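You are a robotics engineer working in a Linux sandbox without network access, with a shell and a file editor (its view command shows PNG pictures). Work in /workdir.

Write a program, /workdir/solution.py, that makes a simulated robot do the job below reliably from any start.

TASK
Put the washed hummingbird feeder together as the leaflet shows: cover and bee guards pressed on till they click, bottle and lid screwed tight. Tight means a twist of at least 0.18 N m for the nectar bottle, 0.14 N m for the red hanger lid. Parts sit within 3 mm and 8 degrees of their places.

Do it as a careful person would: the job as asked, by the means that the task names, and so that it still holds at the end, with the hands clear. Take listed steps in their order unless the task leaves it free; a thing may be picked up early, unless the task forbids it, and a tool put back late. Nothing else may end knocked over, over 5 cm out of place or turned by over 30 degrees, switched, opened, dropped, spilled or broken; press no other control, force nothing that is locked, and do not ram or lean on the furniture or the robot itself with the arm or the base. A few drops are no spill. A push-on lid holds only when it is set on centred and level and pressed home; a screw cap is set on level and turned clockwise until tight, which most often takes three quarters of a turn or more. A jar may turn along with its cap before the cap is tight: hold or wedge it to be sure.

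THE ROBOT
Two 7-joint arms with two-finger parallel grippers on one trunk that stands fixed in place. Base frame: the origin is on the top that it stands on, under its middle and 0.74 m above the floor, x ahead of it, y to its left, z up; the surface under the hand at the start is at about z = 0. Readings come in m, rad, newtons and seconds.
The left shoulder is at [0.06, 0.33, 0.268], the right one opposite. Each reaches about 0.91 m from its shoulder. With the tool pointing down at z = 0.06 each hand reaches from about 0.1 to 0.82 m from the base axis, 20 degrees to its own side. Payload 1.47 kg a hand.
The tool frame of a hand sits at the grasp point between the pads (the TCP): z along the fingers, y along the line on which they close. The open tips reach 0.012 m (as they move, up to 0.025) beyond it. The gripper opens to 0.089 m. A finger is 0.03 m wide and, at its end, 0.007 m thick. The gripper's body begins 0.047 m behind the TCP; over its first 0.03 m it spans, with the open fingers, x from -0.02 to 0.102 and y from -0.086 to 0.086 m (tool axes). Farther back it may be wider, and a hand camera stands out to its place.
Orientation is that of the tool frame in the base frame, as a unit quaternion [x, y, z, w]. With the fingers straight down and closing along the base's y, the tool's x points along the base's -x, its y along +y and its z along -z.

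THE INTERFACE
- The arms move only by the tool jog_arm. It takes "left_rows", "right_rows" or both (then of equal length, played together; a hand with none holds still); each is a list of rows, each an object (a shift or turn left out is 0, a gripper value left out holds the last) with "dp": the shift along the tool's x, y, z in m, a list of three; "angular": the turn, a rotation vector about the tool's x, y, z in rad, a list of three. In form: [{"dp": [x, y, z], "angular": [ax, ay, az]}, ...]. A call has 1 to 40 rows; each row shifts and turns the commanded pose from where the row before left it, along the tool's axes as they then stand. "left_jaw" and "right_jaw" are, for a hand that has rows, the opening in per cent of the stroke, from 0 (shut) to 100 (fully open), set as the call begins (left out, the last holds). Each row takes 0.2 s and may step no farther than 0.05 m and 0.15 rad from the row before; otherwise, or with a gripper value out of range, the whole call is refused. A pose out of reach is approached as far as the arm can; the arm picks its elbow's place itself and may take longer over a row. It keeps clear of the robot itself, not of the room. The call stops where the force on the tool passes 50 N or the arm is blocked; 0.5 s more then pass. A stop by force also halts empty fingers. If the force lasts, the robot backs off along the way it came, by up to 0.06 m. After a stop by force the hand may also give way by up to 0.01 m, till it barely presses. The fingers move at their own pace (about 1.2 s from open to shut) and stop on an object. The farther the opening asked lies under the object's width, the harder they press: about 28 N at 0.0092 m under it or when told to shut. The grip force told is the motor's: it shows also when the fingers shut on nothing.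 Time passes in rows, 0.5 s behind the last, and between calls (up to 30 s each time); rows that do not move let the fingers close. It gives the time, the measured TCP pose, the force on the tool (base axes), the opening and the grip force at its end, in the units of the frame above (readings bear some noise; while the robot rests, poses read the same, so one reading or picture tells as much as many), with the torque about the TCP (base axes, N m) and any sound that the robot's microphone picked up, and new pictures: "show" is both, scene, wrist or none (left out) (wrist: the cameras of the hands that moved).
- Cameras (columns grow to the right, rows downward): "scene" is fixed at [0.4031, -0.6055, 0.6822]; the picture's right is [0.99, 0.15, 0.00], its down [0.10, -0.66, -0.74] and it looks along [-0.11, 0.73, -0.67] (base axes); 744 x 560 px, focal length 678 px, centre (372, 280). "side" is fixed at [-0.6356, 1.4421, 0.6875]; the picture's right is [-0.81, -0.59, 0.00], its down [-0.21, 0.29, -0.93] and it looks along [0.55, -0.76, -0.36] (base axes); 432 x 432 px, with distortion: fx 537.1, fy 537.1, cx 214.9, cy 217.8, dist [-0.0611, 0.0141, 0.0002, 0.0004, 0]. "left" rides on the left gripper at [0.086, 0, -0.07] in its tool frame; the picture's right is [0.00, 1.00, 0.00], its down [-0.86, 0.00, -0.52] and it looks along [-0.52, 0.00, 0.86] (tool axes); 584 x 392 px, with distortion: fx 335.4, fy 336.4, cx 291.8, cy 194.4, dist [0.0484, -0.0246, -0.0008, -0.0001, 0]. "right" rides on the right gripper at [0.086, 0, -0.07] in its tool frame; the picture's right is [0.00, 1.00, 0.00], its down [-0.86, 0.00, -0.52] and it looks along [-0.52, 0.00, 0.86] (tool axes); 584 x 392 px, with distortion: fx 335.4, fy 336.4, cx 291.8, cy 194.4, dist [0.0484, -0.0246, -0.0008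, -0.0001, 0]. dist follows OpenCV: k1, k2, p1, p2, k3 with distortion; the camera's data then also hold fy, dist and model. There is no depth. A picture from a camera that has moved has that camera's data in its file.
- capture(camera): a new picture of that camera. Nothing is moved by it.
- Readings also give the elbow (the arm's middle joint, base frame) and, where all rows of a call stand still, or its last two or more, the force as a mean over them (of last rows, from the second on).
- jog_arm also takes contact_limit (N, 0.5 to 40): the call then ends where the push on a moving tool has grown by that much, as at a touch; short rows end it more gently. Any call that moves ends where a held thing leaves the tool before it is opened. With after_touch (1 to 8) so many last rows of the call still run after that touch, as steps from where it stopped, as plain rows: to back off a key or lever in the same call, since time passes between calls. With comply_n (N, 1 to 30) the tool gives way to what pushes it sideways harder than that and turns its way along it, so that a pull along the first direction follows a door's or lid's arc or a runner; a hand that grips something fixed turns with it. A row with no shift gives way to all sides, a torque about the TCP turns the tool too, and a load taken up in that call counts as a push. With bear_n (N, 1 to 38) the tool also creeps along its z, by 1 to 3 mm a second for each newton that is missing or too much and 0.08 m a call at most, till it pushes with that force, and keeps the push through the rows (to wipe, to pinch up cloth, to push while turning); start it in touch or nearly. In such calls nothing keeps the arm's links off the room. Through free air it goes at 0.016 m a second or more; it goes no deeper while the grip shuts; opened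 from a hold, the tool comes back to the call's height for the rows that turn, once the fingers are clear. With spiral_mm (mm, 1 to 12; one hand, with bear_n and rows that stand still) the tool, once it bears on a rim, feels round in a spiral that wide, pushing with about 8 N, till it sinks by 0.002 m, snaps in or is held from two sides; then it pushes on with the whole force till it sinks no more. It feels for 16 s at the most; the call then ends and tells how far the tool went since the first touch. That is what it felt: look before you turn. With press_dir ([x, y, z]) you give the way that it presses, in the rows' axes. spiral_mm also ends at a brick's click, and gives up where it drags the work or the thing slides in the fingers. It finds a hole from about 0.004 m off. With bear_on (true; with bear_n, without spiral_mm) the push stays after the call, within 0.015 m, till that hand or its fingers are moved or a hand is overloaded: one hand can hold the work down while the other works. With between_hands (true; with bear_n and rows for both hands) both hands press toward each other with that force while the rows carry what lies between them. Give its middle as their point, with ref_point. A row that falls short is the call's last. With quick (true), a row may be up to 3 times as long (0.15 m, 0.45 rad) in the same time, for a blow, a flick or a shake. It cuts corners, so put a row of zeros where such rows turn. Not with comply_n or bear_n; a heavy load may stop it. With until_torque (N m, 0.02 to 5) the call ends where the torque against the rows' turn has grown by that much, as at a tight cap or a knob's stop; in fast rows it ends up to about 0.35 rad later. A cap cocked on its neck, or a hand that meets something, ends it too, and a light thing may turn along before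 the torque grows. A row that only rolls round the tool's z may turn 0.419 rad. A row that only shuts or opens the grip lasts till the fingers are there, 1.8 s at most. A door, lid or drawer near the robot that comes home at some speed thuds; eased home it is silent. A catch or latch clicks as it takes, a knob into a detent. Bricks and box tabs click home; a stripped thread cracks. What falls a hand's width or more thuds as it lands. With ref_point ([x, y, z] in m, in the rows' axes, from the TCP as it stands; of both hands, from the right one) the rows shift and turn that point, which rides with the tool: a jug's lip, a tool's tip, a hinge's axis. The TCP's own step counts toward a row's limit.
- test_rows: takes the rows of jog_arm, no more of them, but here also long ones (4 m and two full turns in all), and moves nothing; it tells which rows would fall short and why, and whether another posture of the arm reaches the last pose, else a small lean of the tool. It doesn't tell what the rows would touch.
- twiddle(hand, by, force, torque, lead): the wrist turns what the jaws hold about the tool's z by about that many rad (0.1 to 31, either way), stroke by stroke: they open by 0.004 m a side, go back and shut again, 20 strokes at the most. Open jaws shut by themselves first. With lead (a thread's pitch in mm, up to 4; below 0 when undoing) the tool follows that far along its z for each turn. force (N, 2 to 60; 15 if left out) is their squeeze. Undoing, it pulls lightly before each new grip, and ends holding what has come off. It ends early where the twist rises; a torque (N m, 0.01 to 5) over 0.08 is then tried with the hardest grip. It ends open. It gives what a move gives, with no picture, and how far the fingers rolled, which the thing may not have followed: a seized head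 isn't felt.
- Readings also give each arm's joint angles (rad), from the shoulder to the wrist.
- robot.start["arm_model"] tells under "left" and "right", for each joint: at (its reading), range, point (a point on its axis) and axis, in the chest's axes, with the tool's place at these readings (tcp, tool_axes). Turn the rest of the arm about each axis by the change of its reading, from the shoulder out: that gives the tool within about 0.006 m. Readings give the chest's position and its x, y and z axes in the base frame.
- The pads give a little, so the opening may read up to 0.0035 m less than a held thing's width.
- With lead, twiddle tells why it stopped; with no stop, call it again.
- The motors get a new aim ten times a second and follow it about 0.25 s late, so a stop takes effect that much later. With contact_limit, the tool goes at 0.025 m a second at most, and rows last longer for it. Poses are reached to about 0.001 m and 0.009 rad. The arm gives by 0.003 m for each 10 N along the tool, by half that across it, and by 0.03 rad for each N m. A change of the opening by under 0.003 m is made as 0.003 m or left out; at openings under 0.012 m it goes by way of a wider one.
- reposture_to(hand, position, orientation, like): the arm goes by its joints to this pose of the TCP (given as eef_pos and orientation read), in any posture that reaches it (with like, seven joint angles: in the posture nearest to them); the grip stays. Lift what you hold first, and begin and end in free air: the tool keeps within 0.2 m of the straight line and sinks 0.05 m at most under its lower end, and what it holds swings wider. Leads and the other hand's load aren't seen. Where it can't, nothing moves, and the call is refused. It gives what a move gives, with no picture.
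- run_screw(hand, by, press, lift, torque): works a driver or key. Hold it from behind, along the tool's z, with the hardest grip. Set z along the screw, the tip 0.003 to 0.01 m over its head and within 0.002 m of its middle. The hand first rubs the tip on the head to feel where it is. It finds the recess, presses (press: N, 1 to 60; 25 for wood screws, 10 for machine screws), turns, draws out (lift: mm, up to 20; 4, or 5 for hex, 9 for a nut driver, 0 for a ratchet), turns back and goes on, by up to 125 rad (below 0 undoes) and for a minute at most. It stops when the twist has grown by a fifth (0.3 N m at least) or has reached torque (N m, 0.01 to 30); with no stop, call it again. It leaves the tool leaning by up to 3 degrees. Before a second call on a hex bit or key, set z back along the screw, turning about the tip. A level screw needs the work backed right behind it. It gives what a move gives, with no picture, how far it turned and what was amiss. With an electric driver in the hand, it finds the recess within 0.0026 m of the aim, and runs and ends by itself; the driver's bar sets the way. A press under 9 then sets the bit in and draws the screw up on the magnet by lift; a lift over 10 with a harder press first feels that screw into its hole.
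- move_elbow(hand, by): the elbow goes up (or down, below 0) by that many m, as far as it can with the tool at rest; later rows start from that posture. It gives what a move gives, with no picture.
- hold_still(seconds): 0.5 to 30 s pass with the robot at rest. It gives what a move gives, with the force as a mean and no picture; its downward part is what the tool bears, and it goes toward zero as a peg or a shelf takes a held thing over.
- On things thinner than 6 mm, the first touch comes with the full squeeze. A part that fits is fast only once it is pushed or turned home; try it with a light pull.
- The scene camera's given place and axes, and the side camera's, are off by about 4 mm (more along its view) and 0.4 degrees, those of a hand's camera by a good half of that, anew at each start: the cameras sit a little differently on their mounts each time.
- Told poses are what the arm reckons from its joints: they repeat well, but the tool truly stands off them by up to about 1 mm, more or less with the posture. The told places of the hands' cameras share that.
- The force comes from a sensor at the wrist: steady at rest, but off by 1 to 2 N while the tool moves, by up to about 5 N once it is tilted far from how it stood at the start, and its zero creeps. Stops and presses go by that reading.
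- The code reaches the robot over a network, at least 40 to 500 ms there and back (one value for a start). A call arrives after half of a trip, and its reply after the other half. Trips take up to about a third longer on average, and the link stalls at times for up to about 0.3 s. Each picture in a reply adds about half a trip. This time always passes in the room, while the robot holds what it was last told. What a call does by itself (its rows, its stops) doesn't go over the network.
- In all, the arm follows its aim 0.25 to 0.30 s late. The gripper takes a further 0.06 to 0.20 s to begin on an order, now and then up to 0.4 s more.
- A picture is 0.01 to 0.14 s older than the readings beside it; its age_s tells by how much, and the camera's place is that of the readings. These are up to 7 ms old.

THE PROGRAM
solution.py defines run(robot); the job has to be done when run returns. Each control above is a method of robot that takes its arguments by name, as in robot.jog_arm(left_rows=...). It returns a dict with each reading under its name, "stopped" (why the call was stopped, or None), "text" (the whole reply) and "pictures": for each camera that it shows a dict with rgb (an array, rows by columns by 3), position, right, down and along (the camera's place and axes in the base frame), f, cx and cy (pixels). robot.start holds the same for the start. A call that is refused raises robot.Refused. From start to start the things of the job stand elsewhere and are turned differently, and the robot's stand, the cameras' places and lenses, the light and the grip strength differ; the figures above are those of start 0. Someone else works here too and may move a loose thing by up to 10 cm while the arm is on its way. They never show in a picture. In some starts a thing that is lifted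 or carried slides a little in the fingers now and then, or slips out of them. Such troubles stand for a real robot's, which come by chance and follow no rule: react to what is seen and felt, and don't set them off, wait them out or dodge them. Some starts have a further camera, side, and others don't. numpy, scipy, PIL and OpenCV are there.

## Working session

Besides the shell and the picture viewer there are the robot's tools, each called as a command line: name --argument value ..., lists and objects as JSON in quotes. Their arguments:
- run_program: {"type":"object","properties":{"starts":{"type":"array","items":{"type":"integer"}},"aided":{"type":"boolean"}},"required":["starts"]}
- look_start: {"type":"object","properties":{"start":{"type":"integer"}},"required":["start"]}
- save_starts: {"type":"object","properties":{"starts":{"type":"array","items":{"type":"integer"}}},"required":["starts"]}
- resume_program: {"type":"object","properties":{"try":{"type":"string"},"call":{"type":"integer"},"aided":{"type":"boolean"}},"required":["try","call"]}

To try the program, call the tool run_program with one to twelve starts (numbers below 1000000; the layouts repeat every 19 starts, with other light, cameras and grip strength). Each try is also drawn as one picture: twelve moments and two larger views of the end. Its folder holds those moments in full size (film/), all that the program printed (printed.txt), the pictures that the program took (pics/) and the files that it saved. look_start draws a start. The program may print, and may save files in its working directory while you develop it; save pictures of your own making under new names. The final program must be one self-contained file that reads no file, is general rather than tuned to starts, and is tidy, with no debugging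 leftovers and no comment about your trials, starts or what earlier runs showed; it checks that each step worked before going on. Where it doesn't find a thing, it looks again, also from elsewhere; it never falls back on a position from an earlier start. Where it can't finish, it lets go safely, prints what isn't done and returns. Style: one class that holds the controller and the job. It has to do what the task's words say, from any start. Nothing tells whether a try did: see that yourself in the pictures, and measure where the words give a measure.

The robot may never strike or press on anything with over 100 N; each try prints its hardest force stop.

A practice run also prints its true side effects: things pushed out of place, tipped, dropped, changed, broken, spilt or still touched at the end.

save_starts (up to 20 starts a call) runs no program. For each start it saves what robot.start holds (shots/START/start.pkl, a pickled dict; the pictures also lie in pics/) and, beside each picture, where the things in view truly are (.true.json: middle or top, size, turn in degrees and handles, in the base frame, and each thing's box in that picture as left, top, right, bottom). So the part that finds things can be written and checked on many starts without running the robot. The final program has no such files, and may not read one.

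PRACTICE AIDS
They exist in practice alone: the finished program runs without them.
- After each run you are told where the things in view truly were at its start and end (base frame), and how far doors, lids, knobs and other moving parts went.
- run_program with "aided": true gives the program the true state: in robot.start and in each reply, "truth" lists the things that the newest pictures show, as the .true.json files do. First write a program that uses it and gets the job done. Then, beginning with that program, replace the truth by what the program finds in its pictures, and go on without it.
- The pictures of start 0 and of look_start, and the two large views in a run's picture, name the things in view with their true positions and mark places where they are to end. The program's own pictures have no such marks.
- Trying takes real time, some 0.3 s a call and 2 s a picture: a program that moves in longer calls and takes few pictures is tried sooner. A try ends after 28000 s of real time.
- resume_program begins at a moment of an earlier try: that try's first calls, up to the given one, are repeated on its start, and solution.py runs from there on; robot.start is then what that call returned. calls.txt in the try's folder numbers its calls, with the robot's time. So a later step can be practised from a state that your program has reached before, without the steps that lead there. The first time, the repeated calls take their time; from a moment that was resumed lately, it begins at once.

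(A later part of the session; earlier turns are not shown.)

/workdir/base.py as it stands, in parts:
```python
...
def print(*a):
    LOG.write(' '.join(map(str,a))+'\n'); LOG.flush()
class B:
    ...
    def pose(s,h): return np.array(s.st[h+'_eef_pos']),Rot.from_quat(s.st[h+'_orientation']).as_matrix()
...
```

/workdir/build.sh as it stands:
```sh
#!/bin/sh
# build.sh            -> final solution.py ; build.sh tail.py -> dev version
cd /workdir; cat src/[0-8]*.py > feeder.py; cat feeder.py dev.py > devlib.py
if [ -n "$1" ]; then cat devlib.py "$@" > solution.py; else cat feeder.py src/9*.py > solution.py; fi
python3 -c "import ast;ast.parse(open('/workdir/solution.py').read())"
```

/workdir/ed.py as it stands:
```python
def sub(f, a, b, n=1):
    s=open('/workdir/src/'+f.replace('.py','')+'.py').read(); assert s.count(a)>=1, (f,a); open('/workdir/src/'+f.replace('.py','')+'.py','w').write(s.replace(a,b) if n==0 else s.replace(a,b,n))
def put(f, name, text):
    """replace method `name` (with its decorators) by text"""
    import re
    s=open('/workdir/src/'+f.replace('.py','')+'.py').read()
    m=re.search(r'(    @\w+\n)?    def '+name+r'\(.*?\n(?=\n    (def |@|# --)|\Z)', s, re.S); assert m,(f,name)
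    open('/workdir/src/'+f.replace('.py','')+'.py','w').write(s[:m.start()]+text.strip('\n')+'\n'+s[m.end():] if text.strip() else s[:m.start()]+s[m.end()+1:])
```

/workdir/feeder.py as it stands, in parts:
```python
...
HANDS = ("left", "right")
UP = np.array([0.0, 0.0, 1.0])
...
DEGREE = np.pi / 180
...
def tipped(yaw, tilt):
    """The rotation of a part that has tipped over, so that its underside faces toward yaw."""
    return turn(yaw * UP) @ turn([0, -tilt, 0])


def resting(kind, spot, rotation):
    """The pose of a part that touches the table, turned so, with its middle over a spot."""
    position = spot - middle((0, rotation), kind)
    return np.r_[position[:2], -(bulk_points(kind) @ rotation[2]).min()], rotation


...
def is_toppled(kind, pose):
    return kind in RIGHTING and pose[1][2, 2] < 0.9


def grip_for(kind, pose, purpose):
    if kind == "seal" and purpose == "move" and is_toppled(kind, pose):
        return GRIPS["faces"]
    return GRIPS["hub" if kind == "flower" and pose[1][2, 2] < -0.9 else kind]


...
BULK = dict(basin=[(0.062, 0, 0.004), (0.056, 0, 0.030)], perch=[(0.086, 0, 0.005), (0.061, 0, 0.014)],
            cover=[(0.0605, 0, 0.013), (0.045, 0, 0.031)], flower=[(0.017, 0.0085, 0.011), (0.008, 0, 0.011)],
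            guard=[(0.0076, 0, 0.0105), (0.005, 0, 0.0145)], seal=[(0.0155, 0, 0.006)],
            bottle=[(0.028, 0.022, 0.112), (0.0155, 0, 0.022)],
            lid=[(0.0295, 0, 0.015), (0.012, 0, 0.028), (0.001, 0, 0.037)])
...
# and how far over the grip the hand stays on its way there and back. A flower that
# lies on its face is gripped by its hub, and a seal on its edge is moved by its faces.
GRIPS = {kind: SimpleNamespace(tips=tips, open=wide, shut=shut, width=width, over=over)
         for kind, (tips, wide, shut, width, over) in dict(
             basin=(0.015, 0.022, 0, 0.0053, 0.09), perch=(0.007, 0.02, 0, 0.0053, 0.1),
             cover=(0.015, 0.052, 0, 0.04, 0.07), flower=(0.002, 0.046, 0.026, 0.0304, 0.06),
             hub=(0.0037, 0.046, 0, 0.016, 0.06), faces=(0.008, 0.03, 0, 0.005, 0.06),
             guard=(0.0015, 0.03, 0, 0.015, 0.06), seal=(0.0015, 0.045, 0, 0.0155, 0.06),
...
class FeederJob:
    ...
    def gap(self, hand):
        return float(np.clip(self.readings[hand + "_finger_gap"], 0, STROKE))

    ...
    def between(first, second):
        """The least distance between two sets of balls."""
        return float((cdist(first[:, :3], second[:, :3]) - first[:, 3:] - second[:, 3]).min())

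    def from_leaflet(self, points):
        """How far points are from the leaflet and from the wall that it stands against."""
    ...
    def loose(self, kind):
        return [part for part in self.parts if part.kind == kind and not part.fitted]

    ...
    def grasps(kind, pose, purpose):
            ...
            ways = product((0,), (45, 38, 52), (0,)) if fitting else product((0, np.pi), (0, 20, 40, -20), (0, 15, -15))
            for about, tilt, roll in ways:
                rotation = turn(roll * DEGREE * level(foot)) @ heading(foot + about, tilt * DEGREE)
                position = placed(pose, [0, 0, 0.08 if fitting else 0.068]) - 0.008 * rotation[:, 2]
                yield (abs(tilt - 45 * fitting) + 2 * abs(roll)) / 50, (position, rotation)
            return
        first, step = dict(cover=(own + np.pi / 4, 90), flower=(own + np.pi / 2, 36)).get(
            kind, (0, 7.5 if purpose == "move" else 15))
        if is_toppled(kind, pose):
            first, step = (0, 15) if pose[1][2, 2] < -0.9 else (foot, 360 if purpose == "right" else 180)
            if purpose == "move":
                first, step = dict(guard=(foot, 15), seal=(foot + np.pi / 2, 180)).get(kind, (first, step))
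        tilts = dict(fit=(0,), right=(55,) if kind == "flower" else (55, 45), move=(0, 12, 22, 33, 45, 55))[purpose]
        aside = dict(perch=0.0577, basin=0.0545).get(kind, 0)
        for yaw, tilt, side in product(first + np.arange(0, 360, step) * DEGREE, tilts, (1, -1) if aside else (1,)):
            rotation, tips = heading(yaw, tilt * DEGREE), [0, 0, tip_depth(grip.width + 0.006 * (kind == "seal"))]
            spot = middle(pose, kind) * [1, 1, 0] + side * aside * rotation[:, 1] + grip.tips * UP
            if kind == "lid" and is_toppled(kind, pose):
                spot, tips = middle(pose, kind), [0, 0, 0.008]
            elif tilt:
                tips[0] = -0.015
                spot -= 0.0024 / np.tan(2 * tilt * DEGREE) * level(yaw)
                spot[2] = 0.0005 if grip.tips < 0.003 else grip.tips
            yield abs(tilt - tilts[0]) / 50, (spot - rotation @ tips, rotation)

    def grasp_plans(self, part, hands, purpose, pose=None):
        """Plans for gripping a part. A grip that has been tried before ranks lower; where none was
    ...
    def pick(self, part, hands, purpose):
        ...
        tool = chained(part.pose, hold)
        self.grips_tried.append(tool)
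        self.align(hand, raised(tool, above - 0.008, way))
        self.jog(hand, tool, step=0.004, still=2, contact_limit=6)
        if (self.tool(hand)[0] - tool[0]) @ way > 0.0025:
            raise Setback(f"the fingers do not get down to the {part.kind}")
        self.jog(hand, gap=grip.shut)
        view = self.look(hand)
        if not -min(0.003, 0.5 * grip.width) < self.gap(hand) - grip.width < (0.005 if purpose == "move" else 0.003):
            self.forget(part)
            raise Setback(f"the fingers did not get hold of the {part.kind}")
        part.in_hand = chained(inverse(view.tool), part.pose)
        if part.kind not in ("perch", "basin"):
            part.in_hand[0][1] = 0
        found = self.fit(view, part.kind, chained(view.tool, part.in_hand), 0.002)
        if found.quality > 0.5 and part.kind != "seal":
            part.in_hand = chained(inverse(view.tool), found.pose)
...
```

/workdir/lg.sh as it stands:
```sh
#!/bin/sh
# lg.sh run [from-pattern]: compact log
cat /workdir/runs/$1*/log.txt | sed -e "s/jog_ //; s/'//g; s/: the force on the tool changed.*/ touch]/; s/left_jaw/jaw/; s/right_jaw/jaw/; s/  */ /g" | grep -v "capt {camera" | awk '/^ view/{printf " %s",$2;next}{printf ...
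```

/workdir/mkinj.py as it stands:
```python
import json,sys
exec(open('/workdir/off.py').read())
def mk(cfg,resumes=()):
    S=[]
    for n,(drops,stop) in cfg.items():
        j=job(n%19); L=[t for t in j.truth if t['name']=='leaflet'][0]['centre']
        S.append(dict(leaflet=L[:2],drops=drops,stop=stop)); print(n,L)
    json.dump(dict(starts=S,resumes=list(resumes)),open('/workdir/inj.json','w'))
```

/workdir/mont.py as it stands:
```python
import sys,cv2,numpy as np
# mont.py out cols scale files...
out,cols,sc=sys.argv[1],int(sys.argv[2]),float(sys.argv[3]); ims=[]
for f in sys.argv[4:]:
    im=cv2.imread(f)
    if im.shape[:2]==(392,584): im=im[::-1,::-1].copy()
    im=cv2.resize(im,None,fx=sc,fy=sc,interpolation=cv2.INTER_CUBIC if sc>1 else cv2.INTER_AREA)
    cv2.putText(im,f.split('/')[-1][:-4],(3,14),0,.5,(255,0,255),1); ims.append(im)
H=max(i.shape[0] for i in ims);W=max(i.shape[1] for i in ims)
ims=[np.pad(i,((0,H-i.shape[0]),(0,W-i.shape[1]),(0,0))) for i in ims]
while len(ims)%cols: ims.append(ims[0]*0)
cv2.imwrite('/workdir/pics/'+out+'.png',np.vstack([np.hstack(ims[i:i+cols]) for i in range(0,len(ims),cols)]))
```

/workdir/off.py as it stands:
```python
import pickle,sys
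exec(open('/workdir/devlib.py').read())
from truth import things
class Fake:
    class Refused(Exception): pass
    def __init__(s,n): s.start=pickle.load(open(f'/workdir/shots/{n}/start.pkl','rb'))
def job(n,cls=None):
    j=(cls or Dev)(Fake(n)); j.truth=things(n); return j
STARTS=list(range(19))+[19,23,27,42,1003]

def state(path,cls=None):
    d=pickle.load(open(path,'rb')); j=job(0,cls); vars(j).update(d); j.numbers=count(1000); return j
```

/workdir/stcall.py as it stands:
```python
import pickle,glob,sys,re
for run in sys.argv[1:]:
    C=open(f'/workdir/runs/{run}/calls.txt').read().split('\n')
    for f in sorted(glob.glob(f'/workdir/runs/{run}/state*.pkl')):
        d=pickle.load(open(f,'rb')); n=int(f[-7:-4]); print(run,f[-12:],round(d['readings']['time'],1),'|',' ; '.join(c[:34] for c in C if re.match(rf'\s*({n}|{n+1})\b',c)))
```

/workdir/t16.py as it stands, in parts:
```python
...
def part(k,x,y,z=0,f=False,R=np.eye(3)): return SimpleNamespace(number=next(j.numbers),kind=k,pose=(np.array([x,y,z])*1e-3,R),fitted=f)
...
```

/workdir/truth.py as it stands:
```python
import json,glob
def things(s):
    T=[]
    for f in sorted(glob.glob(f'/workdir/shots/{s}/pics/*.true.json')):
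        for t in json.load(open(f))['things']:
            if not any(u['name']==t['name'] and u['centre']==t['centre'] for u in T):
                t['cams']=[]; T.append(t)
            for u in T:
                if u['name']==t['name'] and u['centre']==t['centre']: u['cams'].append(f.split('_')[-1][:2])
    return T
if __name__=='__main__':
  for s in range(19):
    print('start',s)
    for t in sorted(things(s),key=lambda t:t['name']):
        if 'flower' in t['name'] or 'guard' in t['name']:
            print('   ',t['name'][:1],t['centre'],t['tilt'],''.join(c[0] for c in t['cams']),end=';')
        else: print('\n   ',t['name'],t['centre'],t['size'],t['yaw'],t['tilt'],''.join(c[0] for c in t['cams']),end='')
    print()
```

View /workdir/pics/m1.png

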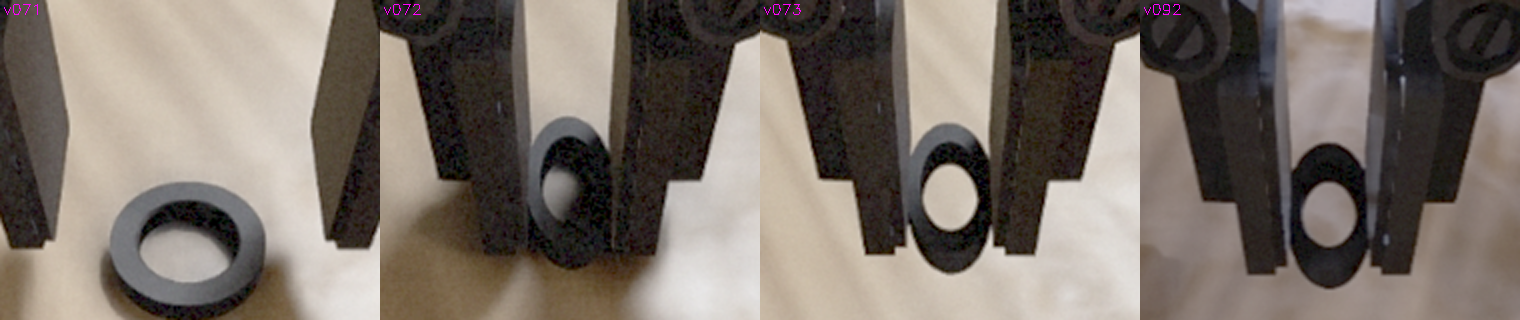

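```bash
cd /workdir && cat > p.py <<'E'
from ed import *
sub('00_head','return GRIPS["faces"]','return GRIPS["edge"]')
sub('00_head','''# lies on its face is gripped by its hub, and a seal on its edge is moved by its faces.''','''# lies on its face is gripped by its hub; a seal on its edge may be moved by its faces.''')
sub('00_head','faces=(0.008, 0.03, 0, 0.005, 0.06)','edge=(0.008, 0.045, 0, 0.005, 0.06)')
sub('50_hold','''        if is_toppled(kind, pose):
            first, step = (0, 15) if pose[1][2, 2] < -0.9 else (foot, 360 if purpose == "right" else 180)
            if purpose == "move":
                first, step = dict(guard=(foot, 15), seal=(foot + np.pi / 2, 180)).get(kind, (first, step))
''','''        lying = is_toppled(kind, pose) and pose[1][2, 2] > -0.9
        if lying:
            first, step = foot, 360 if purpose == "right" else 180 if kind == "lid" else 15
        elif is_toppled(kind, pose):
            first, step = 0, 15
''')
sub('50_hold','''            yield abs(tilt - tilts[0]) / 50, (spot - rotation @ tips, rotation)''',
'''            yield abs(tilt - tilts[0]) / 50 + lying * abs(np.sin(2 * (yaw - foot))), (spot - rotation @ tips, rotation)''')
sub('50_hold','''        if not -min(0.003, 0.5 * grip.width) < self.gap(hand) - grip.width < (0.005 if purpose == "move" else 0.003):''',
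'''        widest = max(grip.width + 0.003, 0.02 * is_toppled(part.kind, part.pose))
        if not grip.width - min(0.003, 0.5 * grip.width) < self.gap(hand) < widest:''')
E
python3 p.py; ./build.sh xr.py; awk 'length>120' feeder.py
cat > t34.py <<'E'
exec(open('/workdir/off.py').read())
import glob
j=state('runs/039_start406/state359.pkl')
s=j.loose('seal')[0]; kind,tilt=sys.argv[1],int(sys.argv[2]); s.kind=kind
j.parts=[s]; rng=np.random.default_rng(0)
for h in HANDS: j.barred[h]=[]
print(kind,tilt)
for x in np.arange(-.12,.72,.04):
    row=''
    for y in np.arange(-.68,0.01,.04):
        p=np.array([x,y,0.])
        if j.between(np.array([[x,y,.01,BULK[kind][0][0]]]),j.stand)<-.006 or j.from_leaflet(p[None]+.003*UP)[0]<BULK[kind][0][0]-.008: row+='#'; continue
        s.pose=resting(kind,p,tipped(rng.uniform(0,6.28),tilt*DEGREE))
        row+=next((u[0] for u in ('fit','right','move') if next(j.grasp_plans(s,HANDS,u),None)),'.')
    print(f'{x:5.2f}',row,flush=True)
E
(timeout 500 python3 t34.py seal 90 > /tmp/a.txt & timeout 500 python3 t34.py guard 90 > /tmp/b.txt; wait); paste /tmp/a.txt /tmp/b.txt
```

```text
seal 90	guard 90
-0.12 mrrrrrmrmrrrrrmrrm	-0.12 mrrrrrmrmrrrrrmrrm
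-0.08 rrrrmmmmmmmmmmrmm.	-0.08 rrrrmmmmmmmmmmrm..
-0.04 rrrrmrmmmrmmrmmm##	-0.04 rrrrmrmmmrmmrmmm.#
 0.00 rrrrrmmm##mmrrmm##	 0.00 rrrrmrmm.#mmmmmm##
 0.04 rrrrmmr####mrrmm##	 0.04 rrmrrmm.###rrmrm.#
 0.08 rrmrrmm####mmmrmmm	 0.08 rmrmmmr.###mrrmmmm
 0.12 rmrmrmmm##mmmmmrrm	 0.12 rmmrrmm..#mmmrrmrm
 0.16 rmrrrmmmmmmmmrmrrr	 0.16 mrmrmrrmmrmmmmmrrr
 0.20 rrrrrrmrrrrrrrrrrr	 0.20 mrrrmrmrrrrmrmrrrr
 0.24 rrrmrmmrmrrrrmrrrr	 0.24 rrrrrrmmmmrrrrrrrr
 0.28 rrrrrmmrrmrmrrrrrr	 0.28 rrrmrrmrrmrrrmmrrr
 0.32 rrrrrrrmrrmrrmrrrr	 0.32 rrrrrrrmmrmrrrrrrr
 0.36 rrrrrrrrmmrrmrrrrr	 0.36 rrrrrrrrmrmrrrrrrr
 0.40 rrrrmrrmrrrrrrrrrr	 0.40 rrrrrrrrrrrrrrrrrr
 0.44 rrrrrrrrrrrrrrrrrr	 0.44 rrrrrrrrrrrrrrrrrr
 0.48 rrrrrrrrrrrrrrmrrr	 0.48 rrrrrrrrmrrrrrrrrr
 0.52 rrrrrrrrrrmrrmrrrr	 0.52 rmrrrrrrrrrrmrmrmm
 0.56 mrmrmmmmrrrrrmrrmr	 0.56 mrrrrrrmrrmrmrrmrm
 0.60 mrrmrmrmmrmmmmmmm#	 0.60 rmmrrrrrmmrrmmmmmm
 0.64 rrmrmmmrr#########	 0.64 rmmrrrrmr#########
 0.68 mrrrrmrmm#########	 0.68 mrrmmmrrm#########
```

```bash
cd /workdir && python3 stcall.py 039_start406 | head -3; python3 - <<'E'
exec(open('/workdir/mkinj.py').read())
mk({}, [dict(state='039_start406/state358',drops=[],stop='seal'),dict(state='036_start314/state278',drops=[],stop='guard')])
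E
./build.sh xr.py xi.py
```

```text
039_start406 state267.pkl 491.1 | 267 489.1 s jog_arm ; 268 491.1 s reposture_to
039_start406 state358.pkl 647.7 | 358 646.5 s reposture_to ; 359 647.7 s jog_arm
039_start406 state359.pkl 649.7 | 359 647.7 s jog_arm ; 360 649.7 s jog_arm
```

resume_program --try "039_start406" --call 359 --aided true

```text
start 406: the program ran to its end; ended at 1028 s after 221 calls; force stops 0; side effects: none; picture: runs/040_start406/film.png
truly, at the start (base frame, m): nectar basin middle [0.295, -0.093, 0.015], turned 129.0 degrees; green perch ring middle [0.22, 0.143, 0.006], turned -158.0 degrees; white feeder flower middle [0.509, 0.096, 0.006], turned -161.0 degrees; white feeder flower middle [0.434, 0.15, 0.006], turned 137.0 degrees; white feeder flower middle [0.55, -0.008, 0.006], turned -43.0 degrees; white feeder flower middle [0.225, -0.221, 0.006], turned 93.0 degrees; black seal ring middle [0.325, -0.543, 0.003], turned 83.0 degrees; red basin cover middle [0.469, -0.253, 0.016], turned -81.0 degrees; yellow bee guard middle [0.543, -0.359, 0.007], turned 38.0 degrees; yellow bee guard middle [0.316, -0.214, 0.007], turned -11.0 degrees; yellow bee guard middle [0.57, -0.133, 0.007], turned -172.0 degrees; yellow bee guard middle [0.495, -0.506, 0.007], turned 161.0 degrees; nectar bottle middle [0.444, -0.043, 0.028], turned -78.0 degrees; red hanger lid middle [0.314, -0.4, 0.018], turned 116.0 degrees; leaflet middle [0.721, -0.12, 0.133], turned -86.0 degrees
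truly, at the end (base frame, m): nectar basin middle [0.28, 0.1, 0.015], turned 65.0 degrees; green perch ring middle [0.281, 0.101, 0.01], turned 137.0 degrees; white feeder flower middle [0.239, 0.1, 0.04], turned -144.0 degrees; white feeder flower middle [0.281, 0.141, 0.04], turned 160.0 degrees; white feeder flower middle [0.321, 0.1, 0.04], turned -178.0 degrees; white feeder flower middle [0.28, 0.059, 0.04], turned 16.0 degrees; black seal ring middle [0.165, -0.34, 0.015], turned 3.0 degrees; red basin cover middle [0.28, 0.1, 0.038], turned -135.0 degrees; yellow bee guard middle [0.28, 0.141, 0.053], turned -95.0 degrees; yellow bee guard middle [0.28, 0.059, 0.053], turned -160.0 degrees; yellow bee guard middle [0.321, 0.1, 0.053], turned 51.0 degrees; yellow bee guard middle [0.239, 0.1, 0.053], turned 9.0 degrees; nectar bottle middle [0.444, -0.043, 0.028], turned -78.0 degrees; red hanger lid middle [0.314, -0.4, 0.018], turned 116.0 degrees; leaflet middle [0.721, -0.12, 0.133], turned -86.0 degrees
Setback in placing seal 1 of 1: the right arm finds no way
Setback in placing seal 1 of 1: the right arm finds no way
Setback in placing seal 1 of 1: the seal is out of reach
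Setback in placing seal 1 of 1: the fingers do not get down to the seal
Setback in placing seal 1 of 1: the fingers do not get down to the seal
Setback in placing seal 1 of 1: the fingers do not get down to the seal
Setback in placing seal 1 of 1: the fingers do not get down to the seal
Setback in placing seal 1 of 1: the fingers do not get down to the seal
Not done: placing seal 1 of 1, placing bottle 1 of 1, screwing the bottle tight, placing lid 1 of 1, screwing the lid tight
```

resume_program --try "036_start314" --call 278 --aided true

```text
start 314: the program crashed; ended at 553 s after 2 calls; force stops 0; side effects: hf guard1 is still touched; picture: runs/041_start314/film.png
truly, at the start (base frame, m): nectar basin middle [0.351, 0.26, 0.015], turned -92.0 degrees; green perch ring middle [0.272, 0.451, 0.006], turned -166.0 degrees; white feeder flower middle [0.427, 0.614, 0.006], turned -41.0 degrees; white feeder flower middle [0.552, 0.498, 0.006], turned 70.0 degrees; white feeder flower middle [0.514, 0.048, 0.006], turned 27.0 degrees; white feeder flower middle [0.491, 0.606, 0.006], turned 170.0 degrees; black seal ring middle [0.453, 0.225, 0.003], turned 8.0 degrees; red basin cover middle [0.195, 0.116, 0.016], turned 81.0 degrees; yellow bee guard middle [0.477, 0.323, 0.007], turned 104.0 degrees; yellow bee guard middle [0.556, 0.205, 0.007], turned -136.0 degrees; yellow bee guard middle [0.346, 0.078, 0.007], turned -76.0 degrees; yellow bee guard middle [0.299, -0.122, 0.007], turned 71.0 degrees; nectar bottle middle [0.494, -0.066, 0.028], turned 122.0 degrees; red hanger lid middle [0.382, 0.141, 0.018], turned 110.0 degrees; leaflet middle [0.718, 0.233, 0.133], turned -86.0 degrees
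truly, at the end (base frame, m): nectar basin middle [0.289, -0.026, 0.015], turned -87.0 degrees; green perch ring middle [0.289, -0.025, 0.01], turned -161.0 degrees; white feeder flower middle [0.274, -0.063, 0.04], turned -112.0 degrees; white feeder flower middle [0.252, -0.011, 0.04], turned 158.0 degrees; white feeder flower middle [0.305, 0.012, 0.04], turned 68.0 degrees; white feeder flower middle [0.327, -0.041, 0.04], turned 86.0 degrees; black seal ring middle [0.453, 0.225, 0.003], turned 8.0 degrees; red basin cover middle [0.289, -0.026, 0.038], turned 113.0 degrees; yellow bee guard middle [0.477, 0.323, 0.007], turned 104.0 degrees; yellow bee guard middle [0.28, -0.16, 0.11], turned 133.0 degrees; yellow bee guard middle [0.305, 0.012, 0.053], turned -82.0 degrees; yellow bee guard middle [0.251, -0.011, 0.053], turned -17.0 degrees; nectar bottle middle [0.494, -0.066, 0.028], turned 122.0 degrees; red hanger lid middle [0.382, 0.141, 0.018], turned 110.0 degrees
Traceback (most recent call last):
  File "solution.py", line 2067, in run
    j.recover()
    ~~~~~~~~~^^
  File "solution.py", line 1860, in recover
    self.set_aside(part)
    ~~~~~~~~~~~~~~^^^^^^
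  File "solution.py", line 1464, in set_aside
    self.put_down(part, spots, suits, righting)
    ~~~~~~~~~~~~~^^^^^^^^^^^^^^^^^^^^^^^^^^^^^^
  File "solution.py", line 1441, in put_down
    self.check_hold(self.look(hand, plan.poses[0]), part)
    ~~~~~~~~~~~~~~~^^^^^^^^^^^^^^^^^^^^^^^^^^^^^^^^^^^^^^
  File "solution.py", line 2001, in check_hold
    if _LOG is not sys.stdout: pickle.dump((part.kind, part.in_hand, part.gripped.name), open(view.name + '.hold', 'wb'))
                                                                     ^^^^^^^^^^^^^^^^^
AttributeError: 'NoneType' object has no attribute 'name'
```

```bash
cd /workdir && W=230 ./lg.sh 040_start406 | sed -e 's/ T\[[^]]*\]//' | awk 'NR<26' | cut -c1-200; echo ...; W=230 ./lg.sh 040_start406 | sed -e 's/ T\[[^]]*\]//' | grep -B8 -m2 "do not get down" | cut -c1-200;  W=230 ./lg.sh 040_start406 | grep -B1 "do not get down" | cut -c1-120
```

```text
REFUSED reposture_to it found no way there; nothing moved [-0.39 -0.4 -0.5 2.9 0.14 1.32 -2.76] [ 0.174 -0.364 0.096]
359 t650 repo r [ 193.6 -405.7 233. ] yaw-267 z[-0.6 36.7] F[0.2, 0.4, -0.4] gap88.8/0.0 q[-0.69 -0.69 -0.32 2.65 0.22 1.72 -2.55] 
REFUSED reposture_to it found no way there; nothing moved [-0.39 -0.4 -0.5 2.9 0.14 1.32 -2.76] [ 0.174 -0.364 0.096]
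360 t651 repo r [ 193.9 -390.9 161.9] yaw-260 z[-6.2 38.3] F[-0.1, 0.6, -0.3] gap88.8/0.0 q[-0.51 -0.56 -0.44 2.77 0.17 1.52 -2.64] 
REFUSED reposture_to it found no way there; nothing moved [-0.39 -0.4 -0.5 2.9 0.14 1.32 -2.76] [ 0.174 -0.364 0.096]
361 t653 r [ 179.3 -369.4 112. ] yaw-253 z[-11.3 38.5] F[0.0, 0.6, 0.1] gap88.8/0.1 ["right hand out of reach, approached as far as the arm can: row 5 (row 5: the arm would meet the robots body; short
## Setback in placing seal 1 of 1: the right arm finds no way
362 t654 r [ 179. -369.8 172.2] yaw-254 z[-11.1 38.4] F[0.4, 0.2, 0.1] gap88.8/0.1 
363 t656 repo r [ 179.5 -370. 422.2] yaw-253 z[-11. 38.2] F[0.1, 0.8, -0.3] gap88.8/0.0 q[-0.26 -0.73 -0.42 2.13 0.31 2.24 -2.24] 
REFUSED reposture_to it found no way there; nothing moved [ 0.04 -0.59 -1. 2.9 -0.1 1.31 -2.51] [ 0.174 -0.364 0.096]
364 t658 repo r [ 206.5 -406.2 249.5] yaw-257 z[-10. 39.9] F[0.5, 0.7, -0.4] gap88.8/0.0 q[-0.09 -0.65 -0.72 2.51 0.1 1.78 -2.37] 
REFUSED reposture_to it found no way there; nothing moved [ 0.04 -0.59 -1. 2.9 -0.1 1.31 -2.51] [ 0.174 -0.364 0.096]
365 t659 repo r [ 194.8 -395. 166.2] yaw-255 z[-11.4 39.3] F[0.0, 0.4, -0.5] gap88.8/0.1 q[-0.02 -0.62 -0.87 2.7 -0. 1.55 -2.44] 
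REFUSED reposture_to it found no way there; nothing moved [ 0.04 -0.59 -1. 2.9 -0.1 1.31 -2.51] [ 0.174 -0.364 0.096]
366 t661 r [ 178.7 -369.1 109.9] yaw-252 z[-12.4 38.6] F[0.3, 0.5, 0.0] gap88.8/0.1 ["right hand out of reach, approached as far as the arm can: row 6 (row 6: the arm would meet the robots body; short
## Setback in placing seal 1 of 1: the right arm finds no way
367 t662 r [ 178.6 -368.9 170.1] yaw-252 z[-12.4 38.5] F[0.3, 0.7, -0.4] gap88.8/0.0 
368 t672 repo r [ 230.3 -415.9 417.1] yaw87 z[-2.3 27.5] F[0.1, 0.6, 0.1] gap88.8/0.1 q[-0.25 -0.7 -0.38 2.07 0.19 2.02 -1.94] 
369 t674 repo r [ 176.9 -282.2 608.3] yaw80 z[ 2.9 14.5] F[0.1, 0.8, -0.3] gap88.8/0.0 q[-0.41 -0.64 0.01 1.35 0.41 2.44 -1.47] 
370 t675 repo r [ 175.5 -277.9 503.5] yaw79 z[ 2.8 15.5] F[0.2, 0.6, 0.1] gap88.8/0.1 q[-0.32 -0.96 0.01 1.92 0.35 2.19 -1.5 ] 
371 t677 repo r [ 176.8 -282.1 357.4] yaw79 z[ 2.7 14.7] F[0.1, 0.7, -0.4] gap88.8/0.0 q[-0.2 -1.27 -0. 2.49 0.28 1.91 -1.49] 
372 t678 r [ 176.7 -282.2 357.7] yaw79 z[ 2.8 14.6] F[0.1, 0.9, -0.1] gap88.8/0.0  v117
## Setback in placing seal 1 of 1: the seal is out of reach v118
374 t682 repo r [ 176.8 -337.3 380.2] yaw76 z[ 1.8 19.6] F[0.2, 0.8, -0.1] gap88.8/0.1 q[-0.69 -1.09 -0.03 2.36 0.29 2.06 -1.9 ] 
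...
529 t958 repo l [ 285. -126.2 170.2] yaw-103 z[-22.3 -6.5] F[-0.9, 0.2, 0.3] gap88.8/0.0 q[ 0.96 0.28 -0.01 1.87 0.43 1.17 -1.01] 
530 t960 repo l [ 200.4 -325.7 94.5] yaw-162 z[-44.4 -14.7] F[-0.8, 0.1, 0.5] gap88.8/0.1 q[ 1.04 1.02 0.06 1.09 0.91 1.38 -2.09] 
531 t962 l [ 200.6 -325.5 94.8] yaw-162 z[-44.4 -14.7] F[-1.0, 0.3, 0.6] gap88.8/0.0  v187
 measure seal [ 163.9 -343.2 15.5] r[-67.1 -70.7 -67.1] true-own [ 1.1 3.2 -19.5] yaw 3.0 tilt 90
532 t964 {jaw: 50.62} l [ 197.5 -327. 95.1] yaw-162 z[-44.6 -14.4] F[-0.9, 0.1, 0.7] gap45.1/0.0 
533 t966 l [ 195.3 -328.5 50.7] yaw-162 z[-44.6 -14.4] F[-1.1, 0.1, 0.6] gap45.1/0.0  v188
534 t967 l [ 189.6 -329.7 49.5] yaw-162 z[-44.6 -14.4] F[-0.7, 0.2, 0.6] gap45.1/0.1 
535 t969 {contact_limit: 6} l [ 177.7 -333.9 38.2] yaw-162 z[-44.6 -14.4] F[-0.9, 0.1, 0.8] gap45.1/0.1 ["left hand out of reach, approached as far as the arm can: row 6 (row 6: the arm would meet the
## Setback in placing seal 1 of 1: the fingers do not get down to the seal
--
537 t972 l [ 178. -333.9 98.2] yaw-162 z[-44.6 -14.4] F[-0.9, 0.3, 0.4] gap57.1/0.1 
538 t973 {jaw: 100.0} l [ 178.1 -333.9 98.4] yaw-162 z[-44.6 -14.3] F[-0.9, 0.1, 0.5] gap88.8/0.1 
539 t975 l [ 198.4 -326.4 94.5] yaw-162 z[-44.7 -14.6] F[-0.7, -0.1, 0.8] gap88.8/0.0  v189
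 measure seal [ 164.3 -343.3 15.5] r[-67. -70.7 -67. ] true-own [ 0.7 3.3 -19.5] yaw 3.0 tilt 90
540 t977 {jaw: 50.62} l [ 198. -327.4 95.3] yaw-162 z[-44.6 -14.7] F[-0.9, 0.1, 0.7] gap45.1/0.0 
541 t979 l [ 195.2 -328.3 49.7] yaw-162 z[-44.6 -14.7] F[-0.9, 0.2, 0.5] gap45.1/0.1  v190
542 t980 l [ 189.4 -330.5 50.2] yaw-162 z[-44.7 -14.3] F[-0.8, 0.2, 0.6] gap45.1/0.0 
543 t982 {contact_limit: 6} l [ 177.8 -332.8 36.6] yaw-162 z[-44.7 -14.3] F[-0.8, 0.2, 0.9] gap45.1/0.1 ["left hand out of reach, approached as far as the arm can: row 6 (row 6: the arm would meet the
## Setback in placing seal 1 of 1: the fingers do not get down to the seal
535 t969 {contact_limit: 6} l [ 177.7 -333.9 38.2] yaw-162 z[-44.6 -14.4] F[-0.9, 0.1, 0.8] T[0.02, -0.17, 0.04] gap45.1
## Setback in placing seal 1 of 1: the fingers do not get down to the seal
--
543 t982 {contact_limit: 6} l [ 177.8 -332.8 36.6] yaw-162 z[-44.7 -14.3] F[-0.8, 0.2, 0.9] T[-0.01, -0.19, 0.04] gap45.
## Setback in placing seal 1 of 1: the fingers do not get down to the seal
--
553 t997 {contact_limit: 6} l [ 177.4 -333.9 46.3] yaw-162 z[-38.7 -12.4] F[-0.8, 0.2, 0.6] T[-0.02, -0.15, 0.04] gap44.
## Setback in placing seal 1 of 1: the fingers do not get down to the seal
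--
562 t1011 {contact_limit: 6} l [ 182. -326.6 44.9] yaw-147 z[-39.3 -25.5] F[-0.6, 0.1, 0.6] T[0.01, -0.12, 0.04] gap45.6
## Setback in placing seal 1 of 1: the fingers do not get down to the seal
--
571 t1025 {contact_limit: 6} l [ 177.6 -333.6 38.3] yaw-162 z[-44.6 -14.3] F[-0.8, 0.1, 0.7] T[0.0, -0.15, 0.03] gap45.1
## Setback in placing seal 1 of 1: the fingers do not get down to the seal
```

```bash
cd /workdir && grep -h "out of reach, appr" runs/040_start406/log.txt | sed -E 's/.* ([lr] \[[^]]*\] yaw[-0-9]* z\[[^]]*\]).*(\(row.*)/\1 \2/' | cut -c1-260; grep -h "would meet" runs/0[23]*/log.txt | sed -E 's/.* ([lr] \[[^]]*\] yaw[-0-9]* z\[[^]]*\]).*(gap[0-9.]*).*(\(row.*)/\1 \2 \3/' | cut -c1-170 | sort | uniq | head -40; python3 mont.py m1 2 1 runs/040_start406/v187.png runs/040_start406/v188.png
```

```text
r [ 179.3 -369.4  112. ] yaw-253 z[-11.3  38.5] (row 5: the arm would meet the robot's body; short by 0.015 m and 0.035 rad)"]
r [ 178.7 -369.1  109.9] yaw-252 z[-12.4  38.6] (row 6: the arm would meet the robot's body; short by 0.013 m and 0.017 rad)"]
l [ 177.7 -333.9   38.2] yaw-162 z[-44.6 -14.4] (row 6: the arm would meet the robot's body; short by 0.004 m and 0.0 rad)"]
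l [ 177.8 -332.8   36.6] yaw-162 z[-44.7 -14.3] (row 6: the arm would meet the robot's body; short by 0.004 m and 0.0 rad)"]
l [ 177.4 -333.9   46.3] yaw-162 z[-38.7 -12.4] (row 3: the arm would meet the robot's body; short by 0.004 m and 0.0 rad)"]
l [ 182.  -326.6   44.9] yaw-147 z[-39.3 -25.5] (row 3: the arm would meet the robot's body; short by 0.004 m and 0.0 rad)"]
l [ 177.6 -333.6   38.3] yaw-162 z[-44.6 -14.3] (row 6: the arm would meet the robot's body; short by 0.004 m and 0.0 rad)"]
30mm  left hand would fall short: row 1 (row 1: the arm would meet the robot's body; short by 0.004 m and 0.0 rad; another posture of the arm reaches the last pose)
30mm  left hand would fall short: row 1 (row 1: the arm would meet the robot's body; short by 0.005 m and 0.0 rad; no clear posture reaches the last pose from here; it do
30mm  left hand would fall short: row 1 (row 1: the arm would meet the robot's body; short by 0.007 m and 0.0 rad; another posture of the arm reaches the last pose)
30mm  left hand would fall short: row 1 (row 1: the arm would meet the robot's body; short by 0.008 m and 0.0 rad; no clear posture reaches the last pose from here; it do
l [  80.8 -238.6   50.5] yaw-121 z[-21.  -34.2] gap30.7 (row 1: the arm would meet the robot's body; short by 0.007 m and 0.017 rad)"]
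l [  87.2 -240.1   31.7] yaw-120 z[-20.1 -34.9] gap14.9 (row 1: the arm would meet the robot's body; short by 0.008 m and 0.0 rad)"]
l [  87.9 -231.6   62.2] yaw-105 z[-12.4 -45.3] gap29.6 (row 3: the arm would meet the robot's body; short by 0.003 m and 0.0 rad)"]
l [  87.9 -232.7   70.6] yaw-105 z[-10.6 -39.1] gap29.6 (row 1: the arm would meet the robot's body; short by 0.004 m and 0.0 rad)"]
l [  87.9 -232.7   70.6] yaw-105 z[-10.6 -39.1] gap29.6 (row 1: the arm would meet the robot's body; short by 0.009 m and 0.0 rad)"]
l [  87.9 -232.8   70.5] yaw-105 z[-10.8 -39. ] gap29.6 (row 3: the arm would meet the robot's body; short by 0.011 m and 0.0 rad)"]
l [  88.  -234.5   63. ] yaw-120 z[-23.4 -40.6] gap30.0 (row 3: the arm would meet the robot's body; short by 0.01 m and 0.0 rad)"]
l [  88.2 -236.    31. ] yaw-117 z[-21.1 -41.8] gap14.8 (row 1: the arm would meet the robot's body; short by 0.006 m and 0.0 rad)"]
l [  89.  -235.4   31.2] yaw-115 z[-20.  -42.5] gap14.9 (row 1: the arm would meet the robot's body; short by 0.006 m and 0.0 rad)"]
l [  89.3 -234.4   76.4] yaw-120 z[-23.4 -40.4] gap30.0 (row 2: the arm would meet the robot's body; short by 0.012 m and 0.0 rad)"]
l [  89.7 -234.3   50.4] yaw-118 z[-22.3 -41.4] gap30.0 (row 1: the arm would meet the robot's body; short by 0.004 m and 0.0 rad)"]
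l [  90.2 -234.9   48.4] yaw-118 z[-22.2 -41.4] gap30.0 (row 2: the arm would meet the robot's body; short by 0.004 m and 0.0 rad)"]
l [  90.3 -230.2   64.1] yaw-112 z[-17.5 -43.6] gap30.4 (row 1: the arm would meet the robot's body; short by 0.006 m and 0.0 rad)"]
l [  90.3 -230.2   64.1] yaw-112 z[-17.5 -43.6] gap30.4 (row 2: the arm would meet the robot's body; short by 0.004 m and 0.0 rad)"]
l [  90.3 -230.5   64. ] yaw-112 z[-17.4 -43.7] gap30.4 (row 3: the arm would meet the robot's body; short by 0.007 m and 0.0 rad)"]
l [  93.1 -228.    61.6] yaw-120 z[-25.4 -43.9] gap30.4 (row 3: the arm would meet the robot's body; short by 0.006 m and 0.0 rad)"]
l [  93.1 -228.4   58.7] yaw-120 z[-25.4 -43.9] gap30.4 (row 1: the arm would meet the robot's body; short by 0.009 m and 0.0 rad)"]
l [  93.1 -228.8   67.7] yaw-120 z[-23.5 -40.7] gap29.9 (row 3: the arm would meet the robot's body; short by 0.011 m and 0.0 rad)"]
l [  93.2 -228.4   58.7] yaw-120 z[-25.4 -43.9] gap30.4 (row 2: the arm would meet the robot's body; short by 0.004 m and 0.0 rad)"]
l [  93.3 -228.5   62.4] yaw-120 z[-23.5 -40.7] gap29.9 (row 3: the arm would meet the robot's body; short by 0.009 m and 0.0 rad)"]
l [  93.3 -228.5   63.2] yaw-120 z[-23.6 -40.5] gap30.4 (row 1: the arm would meet the robot's body; short by 0.007 m and 0.0 rad)"]
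l [  93.3 -228.5   63.2] yaw-120 z[-23.6 -40.5] gap30.4 (row 1: the arm would meet the robot's body; short by 0.009 m and 0.0 rad)"]
l [  93.3 -228.5   63.2] yaw-120 z[-23.6 -40.5] gap30.4 (row 1: the arm would meet the robot's body; short by 0.01 m and 0.0 rad)"]
l [  93.3 -228.5   63.2] yaw-120 z[-23.6 -40.5] gap30.4 (row 3: the arm would meet the robot's body; short by 0.01 m and 0.0 rad)"]
l [  93.3 -228.6   67.8] yaw-120 z[-23.4 -40.6] gap29.9 (row 1: the arm would meet the robot's body; short by 0.009 m and 0.0 rad)"]
l [  93.3 -228.6   67.8] yaw-120 z[-23.5 -40.7] gap29.9 (row 1: the arm would meet the robot's body; short by 0.003 m and 0.0 rad)"]
l [  93.3 -228.7   61.4] yaw-120 z[-23.6 -40.5] gap30.4 (row 2: the arm would meet the robot's body; short by 0.004 m and 0.0 rad)"]
l [  93.5 -228.4   62.7] yaw-120 z[-23.3 -40.8] gap29.9 (row 1: the arm would meet the robot's body; short by 0.007 m and 0.0 rad)"]
l [  93.5 -228.4   62.7] yaw-120 z[-23.5 -40.8] gap29.9 (row 1: the arm would meet the robot's body; short by 0.003 m and 0.0 rad)"]
l [  93.5 -228.4   62.7] yaw-120 z[-23.5 -40.8] gap29.9 (row 1: the arm would meet the robot's body; short by 0.009 m and 0.0 rad)"]
l [  93.5 -228.4   62.7] yaw-120 z[-23.5 -40.8] gap29.9 (row 1: the arm would meet the robot's body; short by 0.01 m and 0.0 rad)"]
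l [  96.5 -227.9   66. ] yaw-127 z[-28.6 -37.3] gap30.4 (row 3: the arm would meet the robot's body; short by 0.014 m and 0.0 rad)"]
l [  96.7 -227.8   64.9] yaw-127 z[-28.6 -37.3] gap30.4 (row 2: the arm would meet the robot's body; short by 0.004 m and 0.0 rad)"]
l [  96.7 -227.8   66. ] yaw-127 z[-28.6 -37.3] gap30.4 (row 1: the arm would meet the robot's body; short by 0.009 m and 0.0 rad)"]
l [  96.7 -227.8   66. ] yaw-127 z[-28.6 -37.3] gap30.4 (row 1: the arm would meet the robot's body; short by 0.01 m and 0.0 rad)"]
l [  96.7 -227.8   66. ] yaw-127 z[-28.6 -37.3] gap30.4 (row 1: the arm would meet the robot's body; short by 0.012 m and 0.0 rad)"]
```

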